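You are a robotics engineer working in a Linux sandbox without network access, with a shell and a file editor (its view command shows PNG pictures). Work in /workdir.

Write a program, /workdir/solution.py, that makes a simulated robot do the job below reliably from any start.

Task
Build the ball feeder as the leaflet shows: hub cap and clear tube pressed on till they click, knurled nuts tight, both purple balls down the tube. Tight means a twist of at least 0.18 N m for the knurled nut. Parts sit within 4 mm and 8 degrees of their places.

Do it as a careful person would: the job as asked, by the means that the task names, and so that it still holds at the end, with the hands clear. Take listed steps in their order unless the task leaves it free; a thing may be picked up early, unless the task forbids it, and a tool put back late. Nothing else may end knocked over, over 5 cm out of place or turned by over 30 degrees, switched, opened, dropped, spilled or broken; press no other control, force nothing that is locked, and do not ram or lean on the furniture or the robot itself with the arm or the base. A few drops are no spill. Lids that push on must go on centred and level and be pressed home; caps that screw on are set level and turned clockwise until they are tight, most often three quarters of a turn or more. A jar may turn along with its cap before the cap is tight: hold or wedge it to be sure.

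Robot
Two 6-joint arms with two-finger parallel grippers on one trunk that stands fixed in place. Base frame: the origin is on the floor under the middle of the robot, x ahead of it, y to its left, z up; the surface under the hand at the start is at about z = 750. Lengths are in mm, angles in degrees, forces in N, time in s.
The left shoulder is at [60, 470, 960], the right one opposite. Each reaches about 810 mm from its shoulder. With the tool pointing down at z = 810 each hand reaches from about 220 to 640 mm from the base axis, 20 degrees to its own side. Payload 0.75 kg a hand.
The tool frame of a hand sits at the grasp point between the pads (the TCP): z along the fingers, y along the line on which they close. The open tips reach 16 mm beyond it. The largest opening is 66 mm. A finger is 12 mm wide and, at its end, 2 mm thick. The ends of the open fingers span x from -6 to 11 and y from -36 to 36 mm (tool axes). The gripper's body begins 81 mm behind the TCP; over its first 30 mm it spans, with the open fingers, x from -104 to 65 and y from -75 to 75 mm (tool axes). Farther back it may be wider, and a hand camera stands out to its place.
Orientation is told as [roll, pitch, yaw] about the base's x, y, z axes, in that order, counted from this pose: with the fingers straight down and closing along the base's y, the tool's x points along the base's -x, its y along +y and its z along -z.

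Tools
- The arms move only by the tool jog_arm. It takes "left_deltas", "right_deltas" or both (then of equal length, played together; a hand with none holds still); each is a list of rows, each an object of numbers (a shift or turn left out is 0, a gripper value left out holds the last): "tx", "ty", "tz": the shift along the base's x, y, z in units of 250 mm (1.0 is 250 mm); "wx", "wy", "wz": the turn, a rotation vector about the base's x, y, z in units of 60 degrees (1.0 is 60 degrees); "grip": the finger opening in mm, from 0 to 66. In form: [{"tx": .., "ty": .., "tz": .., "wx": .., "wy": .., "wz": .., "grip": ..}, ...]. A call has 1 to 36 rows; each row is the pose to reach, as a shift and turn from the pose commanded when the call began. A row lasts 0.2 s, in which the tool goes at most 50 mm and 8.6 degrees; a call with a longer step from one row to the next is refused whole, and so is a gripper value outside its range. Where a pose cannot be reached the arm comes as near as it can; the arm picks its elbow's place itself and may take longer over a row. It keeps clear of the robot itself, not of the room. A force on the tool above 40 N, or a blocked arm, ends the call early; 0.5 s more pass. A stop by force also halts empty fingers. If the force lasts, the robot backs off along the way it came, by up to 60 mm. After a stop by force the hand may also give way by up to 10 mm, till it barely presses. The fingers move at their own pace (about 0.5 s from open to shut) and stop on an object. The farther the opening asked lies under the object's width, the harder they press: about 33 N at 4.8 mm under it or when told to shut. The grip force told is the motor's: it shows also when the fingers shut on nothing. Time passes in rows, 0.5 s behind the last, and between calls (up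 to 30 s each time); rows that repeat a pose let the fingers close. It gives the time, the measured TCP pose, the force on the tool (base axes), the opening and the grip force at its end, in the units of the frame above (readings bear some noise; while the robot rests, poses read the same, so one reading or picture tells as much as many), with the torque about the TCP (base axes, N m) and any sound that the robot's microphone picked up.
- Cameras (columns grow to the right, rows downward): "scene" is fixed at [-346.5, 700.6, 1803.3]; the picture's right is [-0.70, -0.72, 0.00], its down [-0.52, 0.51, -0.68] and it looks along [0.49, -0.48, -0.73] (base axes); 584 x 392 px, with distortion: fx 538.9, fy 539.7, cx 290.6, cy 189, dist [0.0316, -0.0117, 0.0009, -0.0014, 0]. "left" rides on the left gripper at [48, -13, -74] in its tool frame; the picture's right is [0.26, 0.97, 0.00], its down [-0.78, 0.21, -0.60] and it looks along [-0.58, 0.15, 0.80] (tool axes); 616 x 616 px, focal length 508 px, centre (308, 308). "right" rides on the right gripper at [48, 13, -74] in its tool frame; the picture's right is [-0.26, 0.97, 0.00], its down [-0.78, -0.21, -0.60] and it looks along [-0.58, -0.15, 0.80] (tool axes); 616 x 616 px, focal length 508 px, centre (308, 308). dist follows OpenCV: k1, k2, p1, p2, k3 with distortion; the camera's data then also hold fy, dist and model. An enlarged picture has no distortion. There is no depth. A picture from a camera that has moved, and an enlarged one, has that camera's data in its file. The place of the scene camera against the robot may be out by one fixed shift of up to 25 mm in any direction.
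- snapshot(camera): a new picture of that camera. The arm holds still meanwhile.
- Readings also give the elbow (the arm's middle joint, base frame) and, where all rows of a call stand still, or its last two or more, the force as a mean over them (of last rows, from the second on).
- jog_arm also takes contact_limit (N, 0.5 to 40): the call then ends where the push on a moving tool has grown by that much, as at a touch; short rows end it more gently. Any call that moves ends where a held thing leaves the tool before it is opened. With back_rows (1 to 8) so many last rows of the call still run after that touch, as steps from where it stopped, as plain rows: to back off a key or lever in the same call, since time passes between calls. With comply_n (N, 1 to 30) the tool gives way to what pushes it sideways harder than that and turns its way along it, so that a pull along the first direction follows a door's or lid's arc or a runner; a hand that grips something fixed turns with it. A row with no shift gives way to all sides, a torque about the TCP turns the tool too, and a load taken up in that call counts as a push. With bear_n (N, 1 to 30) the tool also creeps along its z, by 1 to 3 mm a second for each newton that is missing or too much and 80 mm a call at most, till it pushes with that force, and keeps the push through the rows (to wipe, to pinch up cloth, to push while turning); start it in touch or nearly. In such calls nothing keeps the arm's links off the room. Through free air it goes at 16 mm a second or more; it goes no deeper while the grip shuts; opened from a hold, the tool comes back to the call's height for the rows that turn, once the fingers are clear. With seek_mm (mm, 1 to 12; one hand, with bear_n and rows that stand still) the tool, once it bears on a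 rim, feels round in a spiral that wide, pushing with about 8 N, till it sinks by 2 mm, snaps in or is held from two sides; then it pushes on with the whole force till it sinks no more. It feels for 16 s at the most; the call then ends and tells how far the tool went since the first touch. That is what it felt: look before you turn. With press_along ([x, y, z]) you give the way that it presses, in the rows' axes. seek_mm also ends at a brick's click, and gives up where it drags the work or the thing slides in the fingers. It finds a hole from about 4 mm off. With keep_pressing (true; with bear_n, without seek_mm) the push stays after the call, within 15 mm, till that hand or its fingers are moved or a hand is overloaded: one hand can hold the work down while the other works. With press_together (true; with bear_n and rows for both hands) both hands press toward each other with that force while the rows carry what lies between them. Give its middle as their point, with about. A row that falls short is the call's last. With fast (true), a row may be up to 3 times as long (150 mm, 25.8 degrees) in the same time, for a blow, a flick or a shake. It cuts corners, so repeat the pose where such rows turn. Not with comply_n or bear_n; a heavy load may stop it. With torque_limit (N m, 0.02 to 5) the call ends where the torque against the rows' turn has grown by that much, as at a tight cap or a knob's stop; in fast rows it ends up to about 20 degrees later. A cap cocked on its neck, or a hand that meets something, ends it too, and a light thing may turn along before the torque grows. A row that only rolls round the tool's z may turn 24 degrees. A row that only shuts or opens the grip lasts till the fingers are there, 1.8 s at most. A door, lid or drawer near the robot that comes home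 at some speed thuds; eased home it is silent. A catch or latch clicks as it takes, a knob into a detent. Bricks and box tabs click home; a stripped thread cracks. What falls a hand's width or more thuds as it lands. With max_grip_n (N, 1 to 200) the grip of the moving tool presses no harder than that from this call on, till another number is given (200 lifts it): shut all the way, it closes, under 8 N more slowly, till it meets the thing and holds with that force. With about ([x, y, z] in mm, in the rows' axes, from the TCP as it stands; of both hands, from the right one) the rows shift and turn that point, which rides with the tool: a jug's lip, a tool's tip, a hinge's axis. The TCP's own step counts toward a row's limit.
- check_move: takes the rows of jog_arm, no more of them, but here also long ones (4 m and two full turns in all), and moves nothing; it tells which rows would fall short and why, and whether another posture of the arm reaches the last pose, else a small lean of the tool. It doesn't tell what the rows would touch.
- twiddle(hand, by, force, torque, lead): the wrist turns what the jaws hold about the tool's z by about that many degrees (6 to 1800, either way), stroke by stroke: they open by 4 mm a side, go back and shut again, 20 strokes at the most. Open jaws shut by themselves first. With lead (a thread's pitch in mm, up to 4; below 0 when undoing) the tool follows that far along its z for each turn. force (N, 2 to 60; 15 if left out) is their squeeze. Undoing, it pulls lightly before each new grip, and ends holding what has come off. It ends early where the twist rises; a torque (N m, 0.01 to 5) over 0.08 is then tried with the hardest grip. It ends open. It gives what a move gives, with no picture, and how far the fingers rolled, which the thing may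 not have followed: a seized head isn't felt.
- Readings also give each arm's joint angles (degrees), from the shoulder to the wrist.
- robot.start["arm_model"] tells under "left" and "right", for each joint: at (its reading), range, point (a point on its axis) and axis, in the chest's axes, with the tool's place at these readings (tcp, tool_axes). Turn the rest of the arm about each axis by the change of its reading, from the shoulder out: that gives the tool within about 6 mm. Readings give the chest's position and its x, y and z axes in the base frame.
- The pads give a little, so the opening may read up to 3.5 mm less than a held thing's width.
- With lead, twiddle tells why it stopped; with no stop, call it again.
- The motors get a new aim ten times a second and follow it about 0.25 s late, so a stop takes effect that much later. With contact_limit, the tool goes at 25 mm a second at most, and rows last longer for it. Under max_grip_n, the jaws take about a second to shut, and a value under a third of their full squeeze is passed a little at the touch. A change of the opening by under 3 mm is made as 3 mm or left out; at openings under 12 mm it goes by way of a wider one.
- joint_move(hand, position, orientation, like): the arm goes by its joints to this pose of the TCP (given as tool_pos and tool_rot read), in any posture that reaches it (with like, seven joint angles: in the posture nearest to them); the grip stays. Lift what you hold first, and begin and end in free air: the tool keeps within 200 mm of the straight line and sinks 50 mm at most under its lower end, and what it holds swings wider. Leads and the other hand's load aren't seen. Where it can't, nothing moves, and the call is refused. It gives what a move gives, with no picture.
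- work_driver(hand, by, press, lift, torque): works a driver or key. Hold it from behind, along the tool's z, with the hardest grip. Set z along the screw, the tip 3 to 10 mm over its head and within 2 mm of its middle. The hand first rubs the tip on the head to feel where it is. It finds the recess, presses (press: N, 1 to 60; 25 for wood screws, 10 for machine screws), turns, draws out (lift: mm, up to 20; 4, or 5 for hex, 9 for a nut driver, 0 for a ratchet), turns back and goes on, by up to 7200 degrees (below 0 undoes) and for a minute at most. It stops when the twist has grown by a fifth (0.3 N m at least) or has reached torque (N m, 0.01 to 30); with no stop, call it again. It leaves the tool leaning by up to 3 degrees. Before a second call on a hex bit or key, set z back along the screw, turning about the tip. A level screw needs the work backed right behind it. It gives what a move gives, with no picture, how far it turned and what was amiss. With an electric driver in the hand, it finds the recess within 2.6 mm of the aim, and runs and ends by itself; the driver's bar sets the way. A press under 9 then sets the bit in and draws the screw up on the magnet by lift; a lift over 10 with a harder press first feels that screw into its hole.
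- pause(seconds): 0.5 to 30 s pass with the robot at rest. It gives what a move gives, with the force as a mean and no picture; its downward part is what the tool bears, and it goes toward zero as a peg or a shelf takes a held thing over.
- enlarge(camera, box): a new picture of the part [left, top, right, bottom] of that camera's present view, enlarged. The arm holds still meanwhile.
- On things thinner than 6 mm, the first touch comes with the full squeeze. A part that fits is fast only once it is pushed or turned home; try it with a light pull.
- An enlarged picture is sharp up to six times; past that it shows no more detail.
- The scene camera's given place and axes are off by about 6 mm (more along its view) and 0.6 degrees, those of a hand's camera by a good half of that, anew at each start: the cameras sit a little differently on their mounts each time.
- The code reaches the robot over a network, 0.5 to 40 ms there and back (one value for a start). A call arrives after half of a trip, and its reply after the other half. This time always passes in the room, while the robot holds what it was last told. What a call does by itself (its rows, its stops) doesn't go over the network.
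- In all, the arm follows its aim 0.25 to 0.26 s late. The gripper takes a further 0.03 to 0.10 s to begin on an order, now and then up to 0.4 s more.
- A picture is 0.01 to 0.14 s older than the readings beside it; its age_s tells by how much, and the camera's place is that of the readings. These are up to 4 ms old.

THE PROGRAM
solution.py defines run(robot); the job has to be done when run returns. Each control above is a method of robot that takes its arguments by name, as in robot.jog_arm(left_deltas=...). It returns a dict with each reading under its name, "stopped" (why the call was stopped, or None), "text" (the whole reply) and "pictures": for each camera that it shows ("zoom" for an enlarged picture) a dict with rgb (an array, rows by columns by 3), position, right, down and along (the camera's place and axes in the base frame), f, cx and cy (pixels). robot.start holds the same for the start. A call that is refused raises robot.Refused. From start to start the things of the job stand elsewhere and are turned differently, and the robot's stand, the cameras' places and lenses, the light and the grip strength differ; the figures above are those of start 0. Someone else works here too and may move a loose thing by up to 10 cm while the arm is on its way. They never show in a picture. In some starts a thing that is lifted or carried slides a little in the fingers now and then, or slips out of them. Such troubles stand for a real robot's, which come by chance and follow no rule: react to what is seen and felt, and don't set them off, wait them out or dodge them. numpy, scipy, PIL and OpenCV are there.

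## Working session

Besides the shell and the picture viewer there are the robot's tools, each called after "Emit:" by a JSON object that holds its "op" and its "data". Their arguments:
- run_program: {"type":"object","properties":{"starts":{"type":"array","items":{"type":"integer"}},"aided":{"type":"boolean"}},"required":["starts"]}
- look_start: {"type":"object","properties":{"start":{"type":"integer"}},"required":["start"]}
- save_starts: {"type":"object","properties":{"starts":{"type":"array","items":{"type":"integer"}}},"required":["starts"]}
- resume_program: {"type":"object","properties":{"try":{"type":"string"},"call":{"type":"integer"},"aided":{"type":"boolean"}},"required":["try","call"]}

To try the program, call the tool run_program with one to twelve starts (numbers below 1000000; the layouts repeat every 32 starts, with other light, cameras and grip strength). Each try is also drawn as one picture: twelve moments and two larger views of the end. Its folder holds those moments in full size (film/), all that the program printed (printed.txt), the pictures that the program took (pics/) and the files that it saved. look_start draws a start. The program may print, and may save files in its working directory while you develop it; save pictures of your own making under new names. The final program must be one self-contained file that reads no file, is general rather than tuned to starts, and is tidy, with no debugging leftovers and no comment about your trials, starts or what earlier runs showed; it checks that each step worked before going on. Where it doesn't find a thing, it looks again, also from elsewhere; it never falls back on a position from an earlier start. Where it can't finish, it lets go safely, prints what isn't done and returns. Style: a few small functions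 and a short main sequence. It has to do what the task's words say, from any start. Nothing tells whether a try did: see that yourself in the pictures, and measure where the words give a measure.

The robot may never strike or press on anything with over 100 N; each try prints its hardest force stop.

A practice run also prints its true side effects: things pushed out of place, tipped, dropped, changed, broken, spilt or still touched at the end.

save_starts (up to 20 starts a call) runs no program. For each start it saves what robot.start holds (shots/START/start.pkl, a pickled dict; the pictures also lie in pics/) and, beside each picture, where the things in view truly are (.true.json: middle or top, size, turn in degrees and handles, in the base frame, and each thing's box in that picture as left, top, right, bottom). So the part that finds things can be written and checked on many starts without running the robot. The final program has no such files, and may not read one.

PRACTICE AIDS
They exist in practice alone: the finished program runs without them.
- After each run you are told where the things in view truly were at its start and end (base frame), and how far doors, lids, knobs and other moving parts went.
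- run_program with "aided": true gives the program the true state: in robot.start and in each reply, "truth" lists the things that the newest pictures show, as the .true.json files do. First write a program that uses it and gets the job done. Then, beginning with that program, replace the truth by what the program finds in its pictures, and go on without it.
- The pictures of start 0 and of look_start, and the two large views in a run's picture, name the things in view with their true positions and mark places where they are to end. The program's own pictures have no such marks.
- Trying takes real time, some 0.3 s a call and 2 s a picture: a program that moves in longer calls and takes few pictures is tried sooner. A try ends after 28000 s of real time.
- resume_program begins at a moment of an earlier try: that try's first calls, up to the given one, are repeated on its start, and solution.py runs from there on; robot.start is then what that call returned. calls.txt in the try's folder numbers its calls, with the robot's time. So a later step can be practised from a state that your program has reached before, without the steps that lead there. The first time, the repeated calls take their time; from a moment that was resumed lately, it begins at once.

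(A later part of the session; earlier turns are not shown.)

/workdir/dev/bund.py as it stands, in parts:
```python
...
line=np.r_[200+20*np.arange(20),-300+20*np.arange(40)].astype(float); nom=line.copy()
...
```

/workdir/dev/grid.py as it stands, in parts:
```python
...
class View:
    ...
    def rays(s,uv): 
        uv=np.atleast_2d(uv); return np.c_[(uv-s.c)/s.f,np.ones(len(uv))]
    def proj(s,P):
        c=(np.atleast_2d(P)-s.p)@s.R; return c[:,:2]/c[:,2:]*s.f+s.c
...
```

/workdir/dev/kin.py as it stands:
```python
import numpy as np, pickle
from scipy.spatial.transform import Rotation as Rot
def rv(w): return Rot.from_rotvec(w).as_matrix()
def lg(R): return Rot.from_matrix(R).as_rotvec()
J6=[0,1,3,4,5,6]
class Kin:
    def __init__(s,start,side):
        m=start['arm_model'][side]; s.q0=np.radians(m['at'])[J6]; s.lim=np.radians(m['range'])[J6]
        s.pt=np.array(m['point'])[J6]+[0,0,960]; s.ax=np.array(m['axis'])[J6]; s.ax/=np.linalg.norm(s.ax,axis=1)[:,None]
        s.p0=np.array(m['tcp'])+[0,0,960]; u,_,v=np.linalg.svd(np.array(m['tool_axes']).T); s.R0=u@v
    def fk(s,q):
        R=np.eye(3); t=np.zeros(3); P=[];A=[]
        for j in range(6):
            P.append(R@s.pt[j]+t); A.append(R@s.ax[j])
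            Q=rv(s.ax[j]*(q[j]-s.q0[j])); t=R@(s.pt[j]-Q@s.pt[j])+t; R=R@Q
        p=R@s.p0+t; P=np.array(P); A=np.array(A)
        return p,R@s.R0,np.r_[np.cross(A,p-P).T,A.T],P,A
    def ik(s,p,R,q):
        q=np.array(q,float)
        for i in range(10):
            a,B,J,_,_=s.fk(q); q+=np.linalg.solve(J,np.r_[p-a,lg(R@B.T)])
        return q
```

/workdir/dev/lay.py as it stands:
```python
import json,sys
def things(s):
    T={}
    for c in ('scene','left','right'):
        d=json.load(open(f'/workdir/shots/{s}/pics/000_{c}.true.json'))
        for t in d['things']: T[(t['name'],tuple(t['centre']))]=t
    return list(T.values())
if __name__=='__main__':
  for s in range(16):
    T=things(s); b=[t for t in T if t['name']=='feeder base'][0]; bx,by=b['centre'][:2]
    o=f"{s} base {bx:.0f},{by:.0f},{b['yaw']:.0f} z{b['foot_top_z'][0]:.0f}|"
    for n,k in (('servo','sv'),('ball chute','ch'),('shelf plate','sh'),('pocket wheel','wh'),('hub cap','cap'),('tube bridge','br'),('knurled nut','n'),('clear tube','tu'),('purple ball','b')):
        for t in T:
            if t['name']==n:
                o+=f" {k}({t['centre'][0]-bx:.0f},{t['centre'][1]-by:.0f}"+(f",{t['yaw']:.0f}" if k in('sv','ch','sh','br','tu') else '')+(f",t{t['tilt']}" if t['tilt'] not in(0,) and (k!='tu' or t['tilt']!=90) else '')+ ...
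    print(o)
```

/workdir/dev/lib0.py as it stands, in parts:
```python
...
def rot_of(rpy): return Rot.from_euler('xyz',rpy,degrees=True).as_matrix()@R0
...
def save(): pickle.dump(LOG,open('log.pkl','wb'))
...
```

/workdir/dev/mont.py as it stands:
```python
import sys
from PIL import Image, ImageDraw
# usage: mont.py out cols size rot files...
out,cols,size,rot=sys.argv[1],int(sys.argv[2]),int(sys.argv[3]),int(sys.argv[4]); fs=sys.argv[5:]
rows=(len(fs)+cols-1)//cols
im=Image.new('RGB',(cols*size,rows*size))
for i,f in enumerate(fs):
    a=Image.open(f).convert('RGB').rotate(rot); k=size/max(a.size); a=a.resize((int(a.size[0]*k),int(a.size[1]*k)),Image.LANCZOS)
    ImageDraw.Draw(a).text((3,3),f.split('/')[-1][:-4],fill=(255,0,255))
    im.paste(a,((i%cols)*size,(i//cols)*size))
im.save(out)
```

```bash
cd /workdir; python3 - <<'E'
import sys; sys.path.insert(0,'dev')
from kin import *; from lib0 import rot_of
np.set_printoptions(precision=2,suppress=True,linewidth=200,floatmode='fixed',sign=' ')
for s in (0,1):
    st=pickle.load(open(f'shots/{s}/start.pkl','rb')); k=Kin(st,'left'); Rc=rot_of(st['left_tool_rot'])
    M=pickle.load(open(f'runs/005_start{s}/mv.pkl','rb')); q0=None
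    for cmd,p,R,q,F in M:
        q=np.radians(q)[J6]; qc=k.ik(cmd,Rc,q); qm=k.ik(p,R,q)
        if q0 is None: q0=qc
        print('cmd',np.degrees(qc-q0)[[0,1,2,4]],'got',np.degrees(qm-q0)[[0,1,2,4]],'lag',np.degrees(qc-qm))
    print()
E
```

```text
cmd [ 0.00  0.00  0.00  0.00] got [-0.34 -0.89  0.21  0.18] lag [ 0.34  0.89 -0.21 -0.01 -0.18  0.45]
cmd [ 0.00 -0.00  0.00  0.00] got [-0.32 -0.81  0.21  0.10] lag [ 0.32  0.81 -0.21 -0.01 -0.10  0.42]
cmd [-0.20  0.23 -0.35  0.12] got [-0.34 -0.64  0.29  0.13] lag [ 0.14  0.86 -0.64 -0.05 -0.01  0.25]
cmd [-0.41  0.45 -0.70  0.24] got [-0.31 -0.40  0.21  0.19] lag [-0.10  0.86 -0.91  0.00  0.06  0.00]
cmd [-0.61  0.68 -1.05  0.37] got [-0.42 -0.08  0.02  0.06] lag [-0.20  0.76 -1.08 -0.00  0.31 -0.19]
cmd [-0.81  0.91 -1.41  0.50] got [-0.70  0.10 -0.44  0.26] lag [-0.11  0.81 -0.97 -0.07  0.24 -0.09]
cmd [-0.61  0.68 -1.05  0.37] got [-0.69  0.11 -0.46  0.27] lag [ 0.08  0.57 -0.59 -0.07  0.10  0.10]
cmd [-0.41  0.45 -0.70  0.24] got [-0.57  0.13 -0.46  0.25] lag [ 0.16  0.33 -0.24 -0.06 -0.01  0.18]
cmd [-0.20  0.23 -0.35  0.12] got [-0.26  0.18 -0.44  0.40] lag [ 0.06  0.04  0.09 -0.01 -0.28  0.16]
cmd [ 0.00  0.00 -0.00  0.00] got [-0.08  0.17 -0.23  0.29] lag [ 0.08 -0.17  0.23  0.05 -0.29  0.07]
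cmd [-0.00 -0.12 -0.22  0.34] got [-0.05  0.16 -0.22  0.28] lag [ 0.05 -0.28  0.00  0.05  0.06  0.04]
cmd [-0.00 -0.24 -0.44  0.68] got [-0.06  0.19 -0.29  0.46] lag [ 0.06 -0.43 -0.15  0.03  0.22  0.05]
cmd [-0.00 -0.36 -0.66  1.02] got [-0.07  0.11 -0.25  0.77] lag [ 0.07 -0.47 -0.41  0.00  0.24  0.08]
cmd [-0.00 -0.47 -0.89  1.36] got [-0.05  0.11 -0.21  1.10] lag [ 0.05 -0.57 -0.68  0.03  0.26  0.05]
cmd [-0.00 -0.36 -0.66  1.02] got [-0.05  0.12 -0.27  1.15] lag [ 0.05 -0.47 -0.39  0.03 -0.13  0.05]
cmd [-0.00 -0.24 -0.44  0.68] got [-0.08  0.12 -0.31  0.97] lag [ 0.08 -0.36 -0.12 -0.01 -0.30  0.09]
cmd [-0.00 -0.12 -0.22  0.34] got [-0.07  0.09 -0.27  0.61] lag [ 0.07 -0.21  0.06 -0.05 -0.27  0.08]
cmd [-0.00 -0.00 -0.00  0.00] got [-0.03  0.04  0.00  0.10] lag [ 0.03 -0.04 -0.00 -0.01 -0.10  0.13]
cmd [-0.00 -0.00  0.00  0.00] got [-0.04  0.29  0.76 -0.13] lag [ 0.04 -0.29 -0.76 -0.03  0.13  0.06]
cmd [-0.10  0.99 -2.53  1.54] got [-0.02  0.30 -1.65  1.35] lag [-0.09  0.69 -0.89 -0.00  0.20 -0.09]
cmd [-0.10  0.99 -2.53  1.54] got [-0.02  1.01 -2.06  1.41] lag [-0.08 -0.02 -0.48  0.03  0.14 -0.09]
cmd [-0.00 -0.00 -0.00  0.00] got [-0.03  0.88 -0.02  0.13] lag [ 0.03 -0.88  0.02  0.03 -0.13  0.03]
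cmd [ 0.00  0.00 -0.00  0.00] got [-0.06  0.05  0.48 -0.03] lag [ 0.06 -0.05 -0.48  0.02  0.03  0.06]
cmd [-0.05  0.49 -1.26  0.77] got [-0.06  0.02 -0.13  0.33] lag [ 0.01  0.47 -1.13  0.05  0.44 -0.00]
cmd [ 0.03  0.61 -1.34  0.73] got [-0.06  0.01 -0.19  0.40] lag [ 0.09  0.60 -1.15  0.05  0.33  0.07]
cmd [ 0.11  0.74 -1.37  0.62] got [-0.01  0.01 -0.30  0.36] lag [ 0.12  0.73 -1.07  0.07  0.26  0.10]
cmd [ 0.15  0.78 -1.14  0.36] got [ 0.03  0.03 -0.33  0.38] lag [ 0.12  0.75 -0.82  0.07 -0.01  0.10]
cmd [ 0.15  0.80 -0.89  0.09] got [ 0.01  0.13 -0.42  0.29] lag [ 0.13  0.67 -0.47  0.00 -0.20  0.13]
cmd [ 0.13  0.67 -0.47 -0.20] got [ 0.04  0.15 -0.44  0.00] lag [ 0.10  0.52 -0.03  0.03 -0.21  0.08]
cmd [ 0.11  0.34  0.24 -0.58] got [ 0.03  0.07  0.47 -0.61] lag [ 0.08  0.27 -0.23  0.08  0.03  0.05]

cmd [ 0.00  0.00  0.00  0.00] got [ 0.07  0.35 -0.34  0.33] lag [-0.07 -0.35  0.34 -0.12 -0.33 -0.23]
cmd [-0.00  0.00 -0.00  0.00] got [ 0.07  0.26 -0.11  0.20] lag [-0.07 -0.26  0.11 -0.12 -0.20 -0.23]
cmd [-0.20  0.23 -0.35  0.12] got [ 0.01  0.25 -0.06  0.15] lag [-0.22 -0.02 -0.29 -0.12 -0.03 -0.18]
cmd [-0.41  0.45 -0.70  0.25] got [-0.20  0.24 -0.10  0.20] lag [-0.20  0.22 -0.61 -0.12  0.04 -0.26]
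cmd [-0.61  0.68 -1.05  0.37] got [-0.46  0.29 -0.17  0.23] lag [-0.15  0.40 -0.88 -0.12  0.14 -0.21]
cmd [-0.81  0.91 -1.41  0.50] got [-0.66  0.28 -0.51  0.43] lag [-0.15  0.63 -0.90 -0.10  0.06 -0.22]
cmd [-0.61  0.68 -1.05  0.37] got [-0.64  0.22 -0.43  0.28] lag [ 0.03  0.47 -0.62 -0.08  0.09 -0.05]
cmd [-0.41  0.45 -0.70  0.25] got [-0.32  0.22 -0.41  0.26] lag [-0.09  0.24 -0.29 -0.08 -0.01 -0.06]
cmd [-0.20  0.23 -0.35  0.12] got [-0.27  0.19 -0.35  0.23] lag [ 0.07  0.03  0.01 -0.08 -0.10 -0.01]
cmd [-0.00 -0.00 -0.00  0.00] got [-0.08  0.18 -0.08  0.10] lag [ 0.08 -0.18  0.08 -0.10 -0.10  0.11]
cmd [ 0.00 -0.12 -0.22  0.34] got [ 0.00  0.20  0.01  0.22] lag [-0.00 -0.32 -0.23 -0.05  0.12  0.02]
cmd [ 0.00 -0.24 -0.44  0.68] got [-0.04  0.03 -0.01  0.55] lag [ 0.04 -0.26 -0.43 -0.06  0.13  0.06]
cmd [ 0.00 -0.35 -0.66  1.02] got [-0.02 -0.09  0.03  0.76] lag [ 0.02 -0.26 -0.69 -0.08  0.25 -0.04]
cmd [ 0.00 -0.47 -0.89  1.35] got [-0.05 -0.19  0.03  1.01] lag [ 0.05 -0.27 -0.92 -0.10  0.35 -0.02]
cmd [ 0.00 -0.35 -0.66  1.02] got [-0.01 -0.22  0.02  0.99] lag [ 0.01 -0.13 -0.68 -0.02  0.03 -0.07]
cmd [ 0.00 -0.24 -0.44  0.68] got [-0.05 -0.20 -0.07  0.83] lag [ 0.05 -0.04 -0.37 -0.06 -0.15  0.07]
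cmd [ 0.00 -0.12 -0.22  0.34] got [-0.02 -0.22 -0.06  0.48] lag [ 0.02  0.10 -0.16 -0.10 -0.15  0.06]
cmd [ 0.00  0.00 -0.00  0.00] got [ 0.03 -0.25  0.00  0.11] lag [-0.03  0.25 -0.00  0.02 -0.11 -0.04]
cmd [ 0.00 -0.00  0.00  0.00] got [ 0.05 -0.59  0.46 -0.01] lag [-0.05  0.59 -0.46  0.02  0.01 -0.05]
cmd [-0.10  1.00 -2.54  1.54] got [ 0.01 -0.44 -1.29  1.23] lag [-0.12  1.44 -1.25 -0.02  0.31 -0.11]
cmd [-0.10  1.00 -2.54  1.54] got [-0.07  0.65 -2.02  1.44] lag [-0.03  0.35 -0.52 -0.08  0.11 -0.01]
cmd [ 0.00 -0.00  0.00  0.00] got [-0.06  0.22 -0.09  0.29] lag [ 0.06 -0.22  0.09 -0.05 -0.29  0.08]
cmd [-0.00  0.00 -0.00  0.00] got [ 0.06 -0.44  0.38 -0.07] lag [-0.06  0.44 -0.38  0.02  0.07 -0.06]
cmd [-0.05  0.49 -1.26  0.77] got [ 0.10 -0.44 -0.35  0.65] lag [-0.15  0.93 -0.91  0.01  0.12 -0.15]
cmd [-0.14  0.85 -0.79 -0.06] got [ 0.07 -0.47 -0.33  0.16] lag [-0.21  1.32 -0.46 -0.00 -0.22 -0.21]
cmd [-0.21  0.93  0.14 -1.07] got [-0.07 -0.39  0.10 -0.86] lag [-0.15  1.31  0.04 -0.02 -0.21 -0.14]
cmd [-0.16  0.61  1.13 -1.73] got [-0.07 -0.34  1.12 -1.50] lag [-0.09  0.95  0.00 -0.07 -0.23 -0.07]
cmd [-0.11  0.48  0.71 -1.19] got [-0.05 -0.38  1.23 -1.49] lag [-0.06  0.86 -0.52 -0.00  0.29 -0.07]
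cmd [-0.06  0.45  0.10 -0.56] got [-0.11 -0.38  1.27 -0.97] lag [ 0.04  0.83 -1.16 -0.06  0.41  0.06]
cmd [ 0.01  0.79 -1.10  0.31] got [-0.04 -0.38 -0.22  0.11] lag [ 0.05  1.17 -0.87 -0.02  0.20  0.05]
```

```bash
cd /workdir
cat > dev/tri.py <<'E'
import sys,pickle; sys.path.insert(0,'dev')
from grid import *
from PIL import Image, ImageDraw
L=pickle.load(open('runs/004_start0/log.pkl','rb')); PO=pickle.load(open('tmp/poses4.pkl','rb'))
def view(i):
    v=View(L[i]['pic']); v.R,v.p=PO[i//2]; v.p=v.p+[5,0,0]; return v
def rect(v,o,a,b,ra,rb,k=5):
    A,B=np.meshgrid(np.arange(ra[0],ra[1],1/k),np.arange(rb[1],rb[0],-1/k))
    P=np.array(o)+A[...,None]*a+B[...,None]*b
    uv=v.proj(P.reshape(-1,3)).reshape(*A.shape,2).astype(np.float32)
    im=Image.fromarray(cv2.remap(v.rgb,uv[...,0],uv[...,1],cv2.INTER_CUBIC)); d=ImageDraw.Draw(im)
    for x in range(int(np.ceil(ra[0]/10))*10,ra[1],10):
        d.text(((x-ra[0])*k,0),str(x),fill=(255,0,255))
        for y in range(int(np.ceil(rb[0]/10))*10,rb[1],10):
            u,w=(x-ra[0])*k,(rb[1]-y)*k; d.line([u-2,w,u+2,w],fill=(255,0,255)); d.line([u,w-2,u,w+2],fill=(255,0,255)); d.text((0,w-5),str(y),fill=(255,0,255))
    return im
def tri(obs):
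    A=np.zeros((3,3)); b=np.zeros(3)
    for i,uv in obs:
        v=view(i); d=v.R@v.rays(uv)[0]; d/=np.linalg.norm(d); M=np.eye(3)-np.outer(d,d); A+=M; b+=M@v.p
    return np.linalg.solve(A,b)
E
python3 - <<'E'
import sys; sys.path.insert(0,'dev')
from tri import *
np.set_printoptions(precision=1,suppress=True)
def T(*obs): return tri([(i,np.array([615,615])-np.array(uv)+off) for i,uv,off in [(i,uv,{6:(616,0),24:(1232,0)}[i]) for i,uv in obs]])-[390,60,757]
print('postL top',T((6,(772,378)),(24,(1538,242))),'postR top',T((6,(917,253)),(24,(1693,383))))
print('collarL',T((6,(775,484)),(24,(1550,320))),'collarR',T((6,(908,330)),(24,(1693,484))))
print('corner back right top',T((6,(873,348)),(24,(1786,543))))
print('cradle R front-left top',T((6,(954,413)),(24,(1530,465))))
im=Image.new('RGB',(1800,700))
im.paste(rect(view(4),[390,60,757+14],np.array([0,-1,0]),np.array([1,0,0]),(-90,90),(-70,70)),(0,0))
im.paste(rect(view(26),[390,60,757+14],np.array([0,-1,0]),np.array([1,0,0]),(-90,90),(-70,70)),(900,0))
im.save('tmp/a.png')
E
```

```text
postL top [28.1 61.  99.1] postR top [ 27.4 -60.9  99.3]
collarL [27.3 62.3 50.9] collarR [ 27.3 -61.3  51.2]
corner back right top [ 56.1 -79.2  17.3]
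cradle R front-left top [-18.2 -16.6  43.6]
```

View /workdir/tmp/a.png

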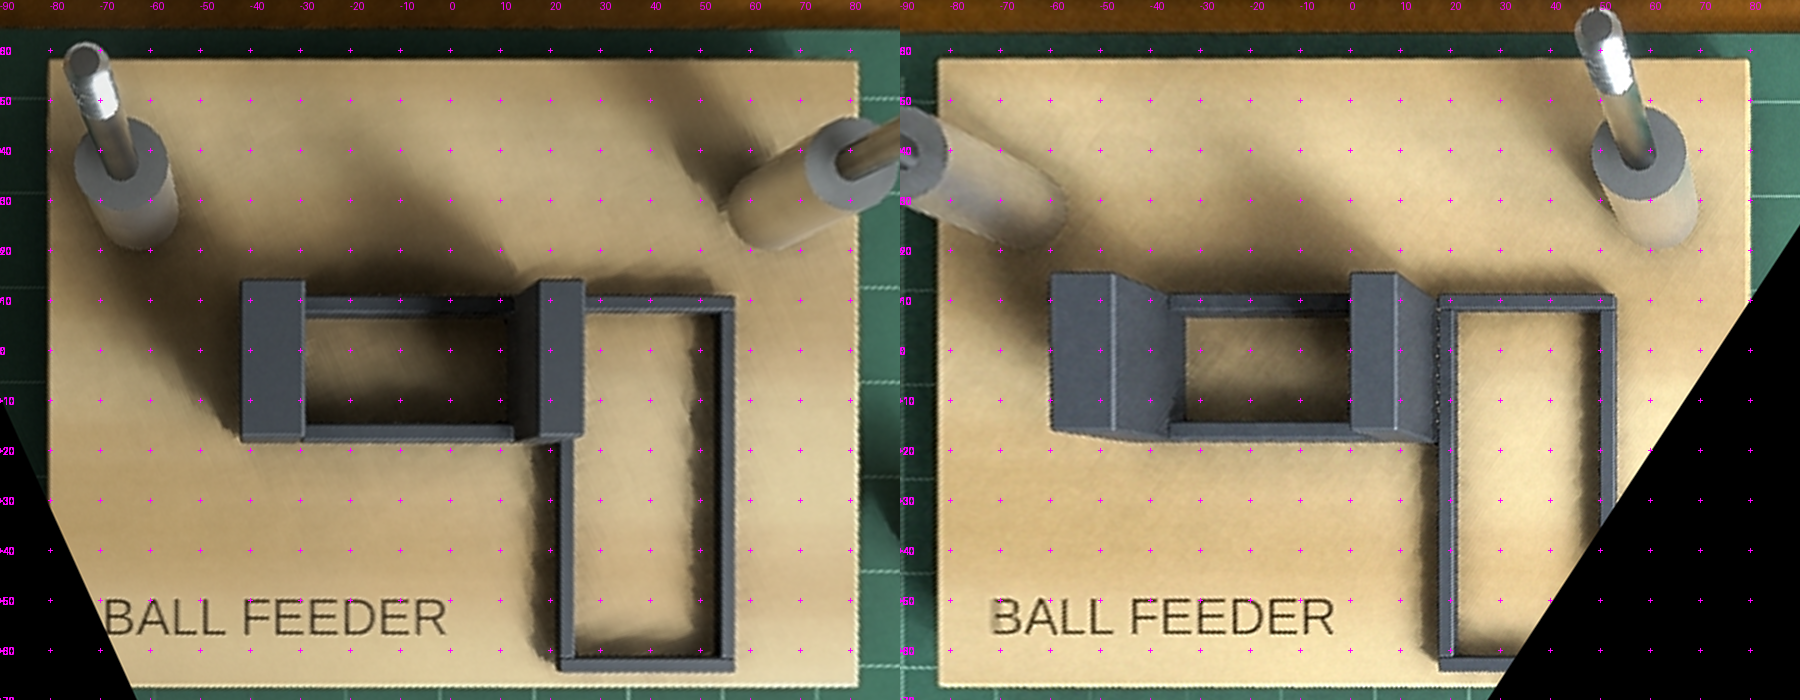

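```bash
cd /workdir; sed -i 's/v.p+\[5,0,0\]/v.p+[10,0,0]/' dev/tri.py; python3 - <<'E'
import sys; sys.path.insert(0,'dev')
from tri import *
np.set_printoptions(precision=1,suppress=True)
def fr(c,yaw):
    R=Rot.from_euler('z',yaw,degrees=True).as_matrix(); return np.array([*c,757.]),R
def T(F,S,tiles,*obs):
    o=[]
    for i,uv in obs:
        k=tiles.index(i); uv=(np.array(uv)-[S*(k%3),S*(k//3)])*616/S; o.append((i,615-uv))
    return (tri(o)-F[0])@F[1]
A=[2,6,24,11,13,15,17,19,21]; B=[29,31,33,35,37,41,43,45,47]
F=fr((247,243),115); t=lambda *o:T(F,616,A,*o)
print('servo tip',t((11,(295,770)),(13,(930,943)),(15,(1477,804))))
print('sq corner',t((11,(295,893)),(13,(961,979))), t((11,(243,884)),(13,(908,965)),(15,(1450,890))), t((11,(310,868)),(13,(976,928)),(15,(1497,924))))
print('sq foot',t((11,(290,957)),(15,(1443,987))),'tab',t((11,(291,1044)),(13,(969,1047)),(15,(1362,1030))),t((13,(1047,779)),(15,(1671,1107))),t((13,(963,755)),(15,(1683,1022))))
print('body top',t((11,(301,1010)),(13,(985,1012)),(15,(1402,1022))),t((11,(359,862)),(13,(1042,810)),(15,(1635,1061))))
print('body bot',t((11,(281,1132)),(15,(1401,1146))),'white',t((13,(1003,842)),(15,(1588,1028))),t((13,(1010,812)),(15,(1621,1035))),t((13,(968,801)),(15,(1630,995))))
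F=fr((386,371),42); t=lambda *o:T(F,616,A,*o)
print('hub',t((17,(330,1502)),(19,(968,1517))),'pockets',t((17,(255,1358)),(19,(881,1463))),t((17,(486,1421)),(19,(1106,1519))),t((17,(425,1670)),(19,(1066,1709))))
F=fr((246,1),82); t=lambda *o:T(F,560,B,*o)
print('chute',t((29,(453,175)),(31,(922,174)),(33,(1303,169))),t((29,(493,299)),(31,(971,240)),(33,(1421,172))),t((29,(142,250)),(31,(613,217)),(33,(1246,438))),t((29,(172,390)),(31,(625,296)),(33,(1405,444))),t((29,(169,376)),(33,(1389,444))),t((31,(661,410)),(33,(1408,502))))
print('floor',t((29,(153,265)),(33,(1271,459))),t((29,(449,195)),(33,(1318,197))))
F=fr((340,-287),-9); t=lambda *o:T(F,560,B,*o)
print('bridge',t((43,(91,1460)),(47,(1405,1147))),t((45,(1040,1421)),(47,(1301,1635))),t((43,(365,1429)),(45,(777,1423)),(47,(1362,1319))),t((43,(45,1389)),(47,(1350,1122))))
F=fr((425,-160),-90)
print('shelf',T(F,560,B,(41,(1622,790)),(45,(1007,1291))),T(F,560,B,(37,(640,665)),(45,(892,1163))),T(F,560,B,(37,(565,712)),(45,(845,1164))))
F=fr((371,-153),0)
print('nut',T(F,560,B,(37,(786,845)),(41,(1312,1020)),(45,(797,1236))))
E
```

```text
servo tip [10.  -0.4 76.2]
sq corner [14.1  4.1 54.8] [14.9 -4.7 53.6] [ 5.7  3.8 54.7]
sq foot [13.5  4.4 39.7] tab [25.6  9.3 32.1] [-26.7   8.2  28.6] [-26.5  -9.3  28.5]
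body top [19.1  9.2 34.6] [-19.3   8.6  36.7]
body bot [19.3  9.4  0.9] white [-11.3   3.9  37.6] [-17.    3.5  37.4] [-16.8  -4.7  37.6]
hub [ 0.3 -0.  30. ] pockets [32.3 -0.1 17.6] [ -0.1 -32.   17.6] [-32.    0.2  17.5]
chute [ 13.3 -32.8  15.6] [-13.2 -32.9  15.7] [13.2 32.7 27.7] [-13.4  32.5  27.8] [-10.8  32.6  27.5] [-13.6  32.5   0.5]
floor [10.6 32.2 17.1] [ 10.7 -33.3   4. ]
bridge [-41.7 -13.5 125.8] [7.4 7.1 2.1] [ 0.8  0.4 31.2] [-45.1  -7.  133. ]
shelf [61.7  0.1 12.7] [-61.7  -0.4  13. ] [-71.8 -19.2  12.5]
nut [ 0.3  0.2 13.6]
```

```bash
cd /workdir; cat > dev/eng.py <<'E'
import numpy as np, cv2
from scipy.spatial import ConvexHull
from scipy.spatial.transform import Rotation as Rot
def unit(v): return v/np.linalg.norm(v,axis=-1,keepdims=True)
def pose(p=(0,0,0),w=(0,0,0)):
    T=np.eye(4); T[:3,:3]=Rot.from_rotvec(w,degrees=True).as_matrix(); T[:3,3]=p; return T
def app(T,P): return np.asarray(P)@T[:3,:3].T+T[:3,3]
inv=np.linalg.inv
def hull(pts,step=1.2):
    pts=np.array(pts,float); h=ConvexHull(pts); N=h.equations; E=[]
    for i,(tri,nb) in enumerate(zip(h.simplices,h.neighbors)):
        for k,j in enumerate(nb):
            if j>i and N[i,:3]@N[j,:3]<.9999:
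                a,b=pts[np.delete(tri,k)]; n=int(np.linalg.norm(b-a)/step)+1
                P=a+(b-a)*((np.arange(n)+.5)/n)[:,None]
                E.append(np.c_[P,np.tile(np.r_[unit(b-a),N[i,:3],N[j,:3]],(n,1))])
    return dict(V=pts[h.vertices],planes=np.unique(N.round(5),axis=0),E=np.vstack(E))
def box(x0,x1,y0,y1,z0,z1,c=0):
    lo,hi=np.array([x0,y0,z0],float),np.array([x1,y1,z1],float); V=[]
    for s in np.ndindex(2,2,2):
        s=np.array(s); v=np.where(s,hi,lo)
        V+=[v-(2*s-1)*c*(1-e) for e in np.eye(3)]
    return hull(V)
def lathe(prof,x=0,y=0,n=32):
    a=np.arange(n)*2*np.pi/n
    return hull(np.vstack([np.c_[x+r*np.cos(a),y+r*np.sin(a),z+0*a] for r,z in prof]))
def rim(r,z,x=0,y=0,up=1):
    a=np.linspace(0,2*np.pi,max(16,int(r*5)),endpoint=False); c,s,o=np.cos(a),np.sin(a),0*a
    return dict(V=None,planes=None,E=np.c_[x+r*c,y+r*s,z+o,-s,c,o,o,o,o+up,-c,-s,o])
def hidden(shape,eye,P):
    out=np.zeros(len(P),bool)
    for s in shape:
        if s['planes'] is None: continue
        N,D=s['planes'][:,:3],s['planes'][:,3]+.15
        a=N@eye+D; b=P@N.T+D
        with np.errstate(all='ignore'): t=a/(a-b)
        t0=np.where((a>0)&(b<=0),t,0).max(1); t1=np.where((a<=0)&(b>0),t,1).min(1)
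        out|=(t0<t1)&~((a>0)&(b>0)).any(1)
    return out
def outline(shape,eye):
    o=[]
    for k,s in enumerate(shape):
        E=s['E']; d=eye-E[:,:3]; a=(d*E[:,6:9]).sum(1)>0; b=(d*E[:,9:]).sum(1)>0
        sharp=(E[:,6:9]*E[:,9:]).sum(1)<.5
        m=a if s['planes'] is None else (a!=b)|(a&b&sharp)
        o.append(np.c_[E[m],(a!=b)[m],np.full(m.sum(),k)])
    o=np.vstack(o)
    return o[~hidden(shape,eye,o[:,:3])]
def proj(v,P):
    c=(np.atleast_2d(P)-v.p)@v.R; return c[:,:2]/c[:,2:]*v.f+v.c
def lines(v,T,E):
    P=app(T,E[:,:3]); uv=proj(v,P); t=unit(proj(v,P+E[:,3:6]@T[:3,:3].T*.1)-uv)
    return P,uv,np.c_[-t[:,1],t[:,0]]
def search(v,uv,n,w):
    if not hasattr(v,'img'): v.img=cv2.GaussianBlur(np.sqrt(v.rgb.astype(np.float32)+8),(0,0),.7)
    s=np.arange(-w-1,w+1.1,.5); t=np.c_[n[:,1],-n[:,0]]
    pr=0
    for k in(-1.5,0,1.5):
        X=(uv[:,None]+s[:,None]*n[:,None]+k*t[:,None]).astype(np.float32)
        pr=pr+cv2.remap(v.img,X[...,0],X[...,1],cv2.INTER_LINEAR,borderMode=cv2.BORDER_REPLICATE)/3
    g=np.linalg.norm(pr[:,2:]-pr[:,:-2],axis=2); s=s[1:-1]
    pk=(g[:,1:-1]>=g[:,2:])&(g[:,1:-1]>g[:,:-2])
    j=np.argmax(pk*g[:,1:-1]*np.exp(-(s[1:-1]/w)**2),1)+1; i=np.arange(len(j))
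    a,b,c=g[i,j-1],g[i,j],g[i,j+1]
    return s[j]+.25*(a-c)/np.minimum(a-2*b+c,-1e-6),b*pk[i,j-1]
def draw(v,items,crop=True,k=1):
    im=cv2.resize(v.rgb,None,fx=k,fy=k,interpolation=cv2.INTER_CUBIC); al=[]
    for shape,T in items:
        E=outline(shape,app(inv(T),v.p)); uv=(proj(v,app(T,E[:,:3]))+.5)*k-.5; al.append(uv)
        for (x,y),sil in zip(uv,E[:,12]):
            if 0<=x<im.shape[1]-1 and 0<=y<im.shape[0]-1: im[int(round(y)),int(round(x))]=(255,0,255) if sil else (0,255,255); im[int(round(y))+1,int(round(x))]=(255,0,255) if sil else (0,255,255)
    if crop:
        al=np.vstack(al); lo=np.clip(al.min(0)-10,0,616*k).astype(int); hi=np.clip(al.max(0)+10,0,616*k).astype(int); im=im[lo[1]:hi[1],lo[0]:hi[0]]
    return im
E
cat > dev/dims.py <<'E'
import sys; sys.path.insert(0,'dev')
from tri import view,Image,L
from eng import *
from scipy.spatial import cKDTree
np.set_printoptions(precision=2,suppress=True,linewidth=200)
class D(dict): __getattr__=dict.get
def base(d):
    s=[box(-d.bx,d.bx,-d.by,d.by,0,d.top,.5)]
    for y in(-d.py,d.py): s+=[lathe([(d.cr,d.top),(d.cr,d.cz)],d.px,y),lathe([(d.pr,d.cz),(d.pr,97.5),(1.5,99)],d.px,y,16)]
    s+=[box(d.c0,d.c1,d.l0,d.l1,d.top,d.ch,.3),box(d.c0,d.c1,d.r0,d.r1,d.top,d.ch,.3)]
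    s+=[box(d.c0,d.ci0,d.r1,d.l0,d.top,d.rh),box(d.ci1,d.c1,d.r1,d.l0,d.top,d.rh)]
    w=d.fw
    s+=[box(d.f0,d.f1,d.g0,d.g0+w,d.top,d.fh),box(d.f0,d.f1,d.g1-w,d.g1,d.top,d.fh),box(d.f0,d.f0+w,d.g0,d.g1,d.top,d.fh),box(d.f1-w,d.f1,d.g0,d.g1,d.top,d.fh)]
    return s
def servo(d):
    return [box(-d.l,d.l,-d.w,d.w,0,d.h,1),box(-d.tl,d.tl,-d.tw,d.tw,d.t0,d.t1,.2),lathe([(d.br,d.h),(d.br,d.bh)],10),box(10-d.q,10+d.q,-d.q,d.q,d.bh,d.qh,.4),lathe([(d.r,d.qh),(d.r,d.top-1.2),(d.r-1.2,d.top)],10,0,24),box(d.w0,d.w1,-d.ww,d.ww,d.h,d.wh)]
def wheel(d):
    return [lathe([(d.r,0),(d.r,d.h)],n=64),lathe([(d.hr,d.h),(d.hr,d.top-d.c),(d.hr-d.c,d.top)]),rim(d.ho,d.top)]+[rim(d.pr,d.h,*(d.pc*np.array(c))) for c in((1,0),(0,1),(-1,0),(0,-1))]
def chute(d):
    w=lambda x0,x1,a,b:hull([(x,y,z) for x in(x0,x1) for y,z in((-d.l,0),(d.l,0),(-d.l,a),(d.l,b))])
    return [w(-d.w,-d.wi,d.a,d.b),w(d.wi,d.w,d.a,d.b),w(-d.wi,d.wi,d.fa,d.fb)]
def shelf(d): return [box(-d.l,d.l,-d.w,d.w,0,d.h,.3),rim(d.r,d.h,d.c),rim(d.r,d.h,-d.c)]
def bridge(d):
    return [box(-d.l,d.l,-d.w,d.w,d.z0,d.z1,.3),rim(d.r,d.z1,d.c),rim(d.r,d.z1,-d.c),lathe([(d.lr,0),(d.lr,d.z0)],d.c),lathe([(d.lr,0),(d.lr,d.z0)],-d.c),lathe([(d.ro,d.z1),(d.ro,d.top-.7),(d.ro-.7,d.top)]),rim(d.ri,d.top)]
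def nut(d): return [lathe([(d.r-.6,d.z0),(d.r,d.z0+.6),(d.r,d.h-d.c),(d.r-d.c,d.h)]),lathe([(d.br,0),(d.br,d.z0)]),rim(d.ri,d.h)]
def cap(d): return [lathe([(d.r,0),(d.r,d.z1),(d.rt,d.h)]),rim(d.rt,d.h)]
M=dict(
 base=(base,D(bx=62,by=80,top=17,py=62,px=32.3,cr=8,cz=51,pr=3,c0=-13,c1=14,l0=31,l1=42,r0=-19,r1=-11,ch=44,ci0=-10.5,ci1=11,rh=26,fw=2.5,f0=-58,f1=15,g0=-54,g1=-20,fh=20),pose((390,60,757)),[0,2,4,6,8,24,26,1,3,5,7,9,25,27]),
 servo=(servo,D(l=20,w=10,h=37,tl=27,tw=9.5,t0=26.5,t1=29,br=9,bh=40,q=4.7,qh=55,r=3,top=76,w0=-17,w1=-11,ww=4,wh=38),pose((247,243,757),(0,0,115)),[11,13,15]),
 wheel=(wheel,D(r=45.5,h=18,hr=9,top=30,c=.8,ho=3.6,pr=10.5,pc=32),pose((386,371,757),(0,0,42)),[17,19,16,18]),
 chute=(chute,D(l=33,w=13.5,wi=11,a=15.7,b=27.7,fa=4,fb=17),pose((246,1,757),(0,0,82)),[29,31,33]),
 shelf=(shelf,D(l=72,w=20,h=5,r=3.4,c=62),pose((425,-160,765),(0,0,-90)),[37,39,41,45,38,40]),
 bridge=(bridge,D(l=72,w=17,z0=21,z1=27,r=3.4,c=62,lr=7,ro=16.5,top=35,ri=13.5),pose((340,-287,753.6),(0,0,-9))@pose(w=(0,3,0)),[43,45,47,42,44,46]),
 nut=(nut,D(r=13,z0=4,h=14,c=.8,br=6,ri=3.5),pose((371,-153,757)),[37,41,45,39]),
 cap=(cap,D(r=9,z1=12,rt=7,h=14),pose((358,-48,757)),[35,45,34,2]))
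def run(name,fix=(),free=(0,1,5),ws=(8,6,4,3,3,2,2)):
    fn,d,T,vs=M[name]; V=[view(i) for i in vs]; keys=[k for k in d if k not in fix]; d0=D(d)
    for w in ws:
        sh=fn(d); alt=[fn(D(d,**{k:d[k]+.05})) for k in keys]
        feat=lambda E:np.c_[E[:,:3],(E[:,6:9]+E[:,9:12])*8]
        tr=[[cKDTree(feat(s['E'])) for s in a] for a in alt]
        H=0;b=0;es=[]
        for v in V:
            E=outline(sh,app(inv(T),v.p)); P,uv,n=lines(v,T,E); ok=(uv>5).all(1)&(uv<610).all(1); E,P,uv,n=E[ok],P[ok],uv[ok],n[ok]
            if not len(E): continue
            e,g=search(v,uv,n,w); J=[]
            for a,t in zip(alt,tr):
                Q=E[:,:3].copy()
                for k in range(len(sh)):
                    m=E[:,13]==k
                    if m.any():
                        F=a[k]['E'][t[k].query(feat(E[m]))[1]]; dd=F[:,:3]-Q[m]; dd-=F[:,3:6]*(dd*F[:,3:6]).sum(1)[:,None]; dd[np.linalg.norm(dd,axis=1)>.12]=0; Q[m]+=dd
                J.append(((proj(v,app(T,Q))-uv)*n).sum(1)/.05)
            for k in free:
                x=np.eye(6)[k]*.01; J.append(((proj(v,app(T@pose(x[:3],x[3:]),E[:,:3]))-uv)*n).sum(1)/.01)
            J=np.array(J).T; wt=np.clip(g/.4,0,1)**2/(1+(e/(w/3))**2)**2*np.where(E[:,12],1,.5)
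            H=H+(J*wt[:,None]).T@J; b=b+(J*wt[:,None]).T@e; es.append(np.median(np.abs(e)))
        nk=len(keys); H=H+np.eye(len(b))*3; b[:nk]+=3*np.array([d0[k]-d[k] for k in keys]); x=np.linalg.solve(H,b)
        for k,dx in zip(keys,x): d[k]+=dx
        y=np.zeros(6); y[list(free)]=x[nk:]; T=T@pose(y[:3],y[3:])
    print(name,{k:round(float(x),2) for k,x in d.items()},T[:3,3],Rot.from_matrix(T[:3,:3]).as_euler('ZYX',degrees=True),np.array(es))
    for i,v in zip(vs,V):
        im=draw(v,[(fn(d),T)],k=2 if name!='wheel' else 1)
        if im.size: Image.fromarray(im).save(f'tmp/v/{name}{i}.png')
if __name__=='__main__':
    run('base'); run('servo'); run('wheel'); run('chute'); run('shelf',fix=('h',),free=(0,1,2,5)); run('bridge',fix=('top',),free=range(6)); run('nut'); run('cap')
E
python3 dev/dims.py; python3 dev/mont.py tmp/a.png 3 600 180 tmp/v/{base6,base24,base4,servo15,bridge45,nut37}.png
```

```text
base {'bx': 61.89, 'by': 79.91, 'top': 18.0, 'py': 62.01, 'px': 32.11, 'cr': 7.99, 'cz': 51.04, 'pr': 3.02, 'c0': -13.78, 'c1': 14.02, 'l0': 30.51, 'l1': 41.71, 'r0': -18.92, 'r1': -10.57, 'ch': 43.44, 'ci0': -10.69, 'ci1': 10.72, 'rh': 25.55, 'fw': 2.57, 'f0': -58.5, 'f1': 14.62, 'g0': -54.05, 'g1': -20.23, 'fh': 20.9} [390.03  60.15 757.  ] [-0.  0.  0.] [0.3  0.24 0.33 0.24 0.31 0.27 0.23 0.41 1.47 0.51 0.28 0.39 0.26 1.03]Traceback (most recent call last):
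  File "/workdir/dev/dims.py", line 66, in <module>
    run('base'); run('servo'); run('wheel'); run('chute'); run('shelf',fix=('h',),free=(0,1,2,5)); run('bridge',fix=('top',),free=range(6)); run('nut'); run('cap')
    ~~~^^^^^^^^
  File "/workdir/dev/dims.py", line 63, in run
    im=draw(v,[(fn(d),T)],k=2 if name!='wheel' else 1)
  File "/workdir/dev/eng.py", line 71, in draw
    if 0<=x<im.shape[1]-1 and 0<=y<im.shape[0]-1: im[int(round(y)),int(round(x))]=(255,0,255) if sil else (0,255,255); im[int(round(y))+1,int(round(x))]=(255,0,255) if sil else (0,255,255)
                                                                                                                       ~~^^^^^^^^^^^^^^^^^^^^^^^^^^^^^^^
IndexError: index 1232 is out of bounds for axis 0 with size 1232
Traceback (most recent call last):
  File "/workdir/dev/mont.py", line 8, in <module>
    a=Image.open(f).convert('RGB').rotate(rot); k=size/max(a.size); a=a.resize((int(a.size[0]*k),int(a.size[1]*k)),Image.LANCZOS)
      ~~~~~~~~~~^^^
FileNotFoundError: [Errno 2] No such file or directory: 'tmp/v/servo15.png'
```

View /workdir/tmp/a.png

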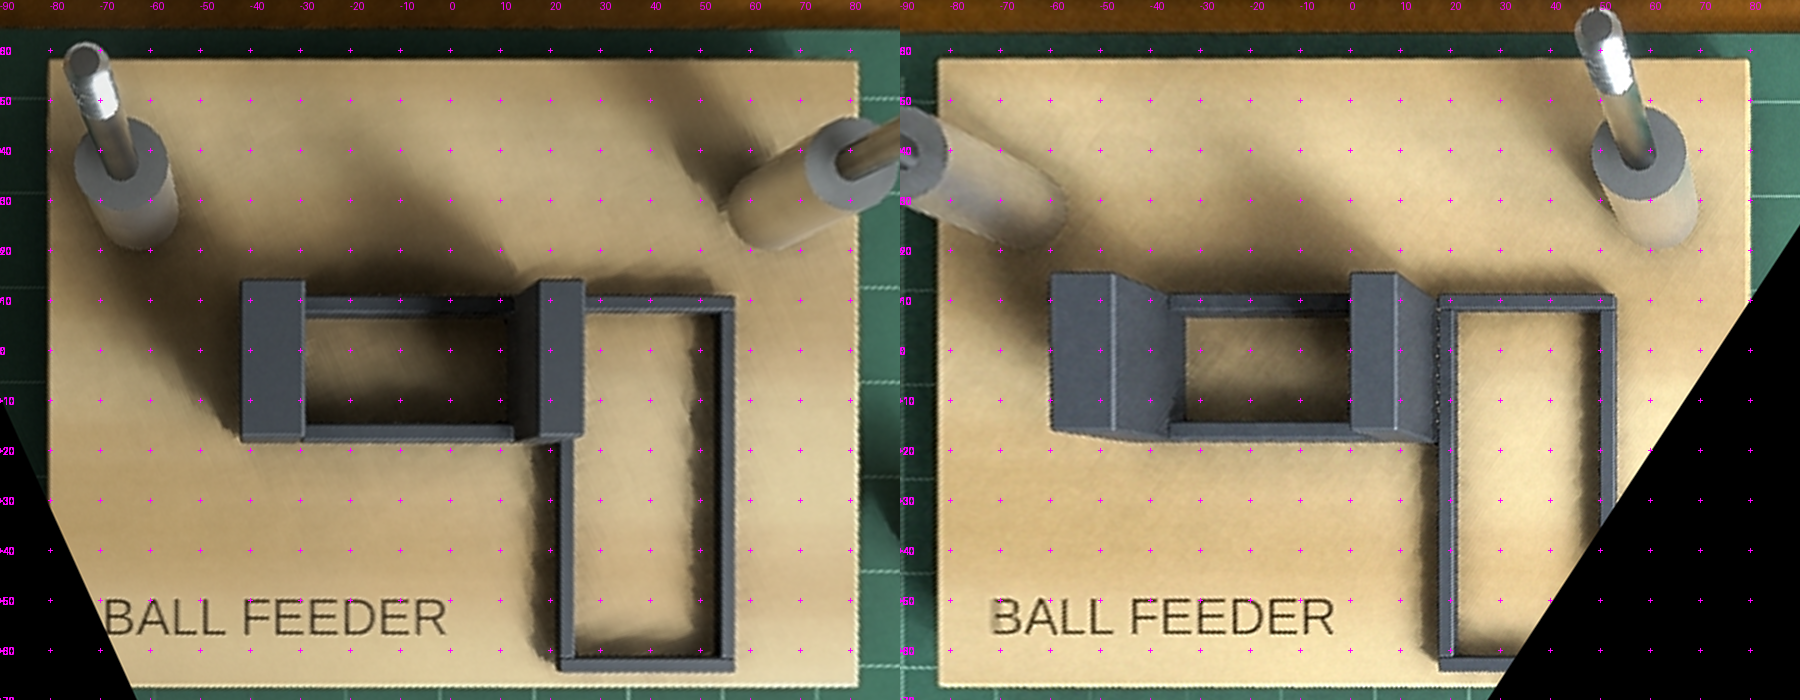

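```bash
cd /workdir; rm tmp/a.png; sed -i 's/0<=y<im.shape\[0\]-1:/0<=y<im.shape[0]-2:/' dev/eng.py; python3 dev/dims.py; python3 dev/mont.py tmp/a.png 3 560 180 tmp/v/{base6,base24,chute33,servo15,bridge45,nut37}.png
```

```text
base {'bx': 61.89, 'by': 79.91, 'top': 18.0, 'py': 62.01, 'px': 32.11, 'cr': 7.99, 'cz': 51.04, 'pr': 3.02, 'c0': -13.78, 'c1': 14.02, 'l0': 30.51, 'l1': 41.71, 'r0': -18.92, 'r1': -10.57, 'ch': 43.44, 'ci0': -10.69, 'ci1': 10.72, 'rh': 25.55, 'fw': 2.57, 'f0': -58.5, 'f1': 14.62, 'g0': -54.05, 'g1': -20.23, 'fh': 20.9} [390.03  60.15 757.  ] [-0.  0.  0.] [0.3  0.24 0.33 0.24 0.31 0.27 0.23 0.41 1.47 0.51 0.28 0.39 0.26 1.03]
servo {'l': 19.98, 'w': 9.94, 'h': 36.19, 'tl': 26.97, 'tw': 8.91, 't0': 26.0, 't1': 28.49, 'br': 9.09, 'bh': 39.15, 'q': 4.44, 'qh': 54.96, 'r': 2.46, 'top': 76.25, 'w0': -17.11, 'w1': -11.08, 'ww': 4.06, 'wh': 37.43} [247.36 243.19 757.  ] [115.23   0.     0.  ] [0.3  0.37 0.28]
wheel {'r': 46.06, 'h': 18.06, 'hr': 9.49, 'top': 29.45, 'c': -0.03, 'ho': 3.07, 'pr': 10.44, 'pc': 32.02} [386.15 371.24 757.  ] [41.79  0.    0.  ] [0.14 0.29 0.19 0.27]
chute {'l': 32.9, 'w': 13.42, 'wi': 10.65, 'a': 16.05, 'b': 28.0, 'fa': 4.96, 'fb': 18.65} [246.07   1.02 757.  ] [82.2  0.   0. ] [0.14 0.39 0.29]
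shelf {'l': 71.97, 'w': 19.92, 'h': 5.0, 'r': 3.62, 'c': 61.93} [ 425.04 -159.82  765.09] [-90.01   0.     0.  ] [0.27 0.27 0.09 0.08 0.14 0.17]
bridge {'l': 72.02, 'w': 16.86, 'z0': 20.51, 'z1': 27.56, 'r': 3.54, 'c': 62.05, 'lr': 7.81, 'ro': 16.49, 'top': 35.0, 'ri': 13.54} [ 339.07 -286.37  754.27] [-8.68  3.38 -0.03] [0.3  0.59 0.32 0.25 0.54 0.21]
nut {'r': 13.03, 'z0': 5.12, 'h': 13.46, 'c': 0.13, 'br': 5.38, 'ri': 3.31} [ 371.11 -152.75  757.  ] [0.48 0.   0.  ] [0.29 0.38 0.35 0.38]
cap {'r': 8.94, 'z1': 12.05, 'rt': 6.99, 'h': 14.06} [358.12 -47.79 757.  ] [0.83 0.   0.  ] [0.32 0.35 0.21 0.37]
```

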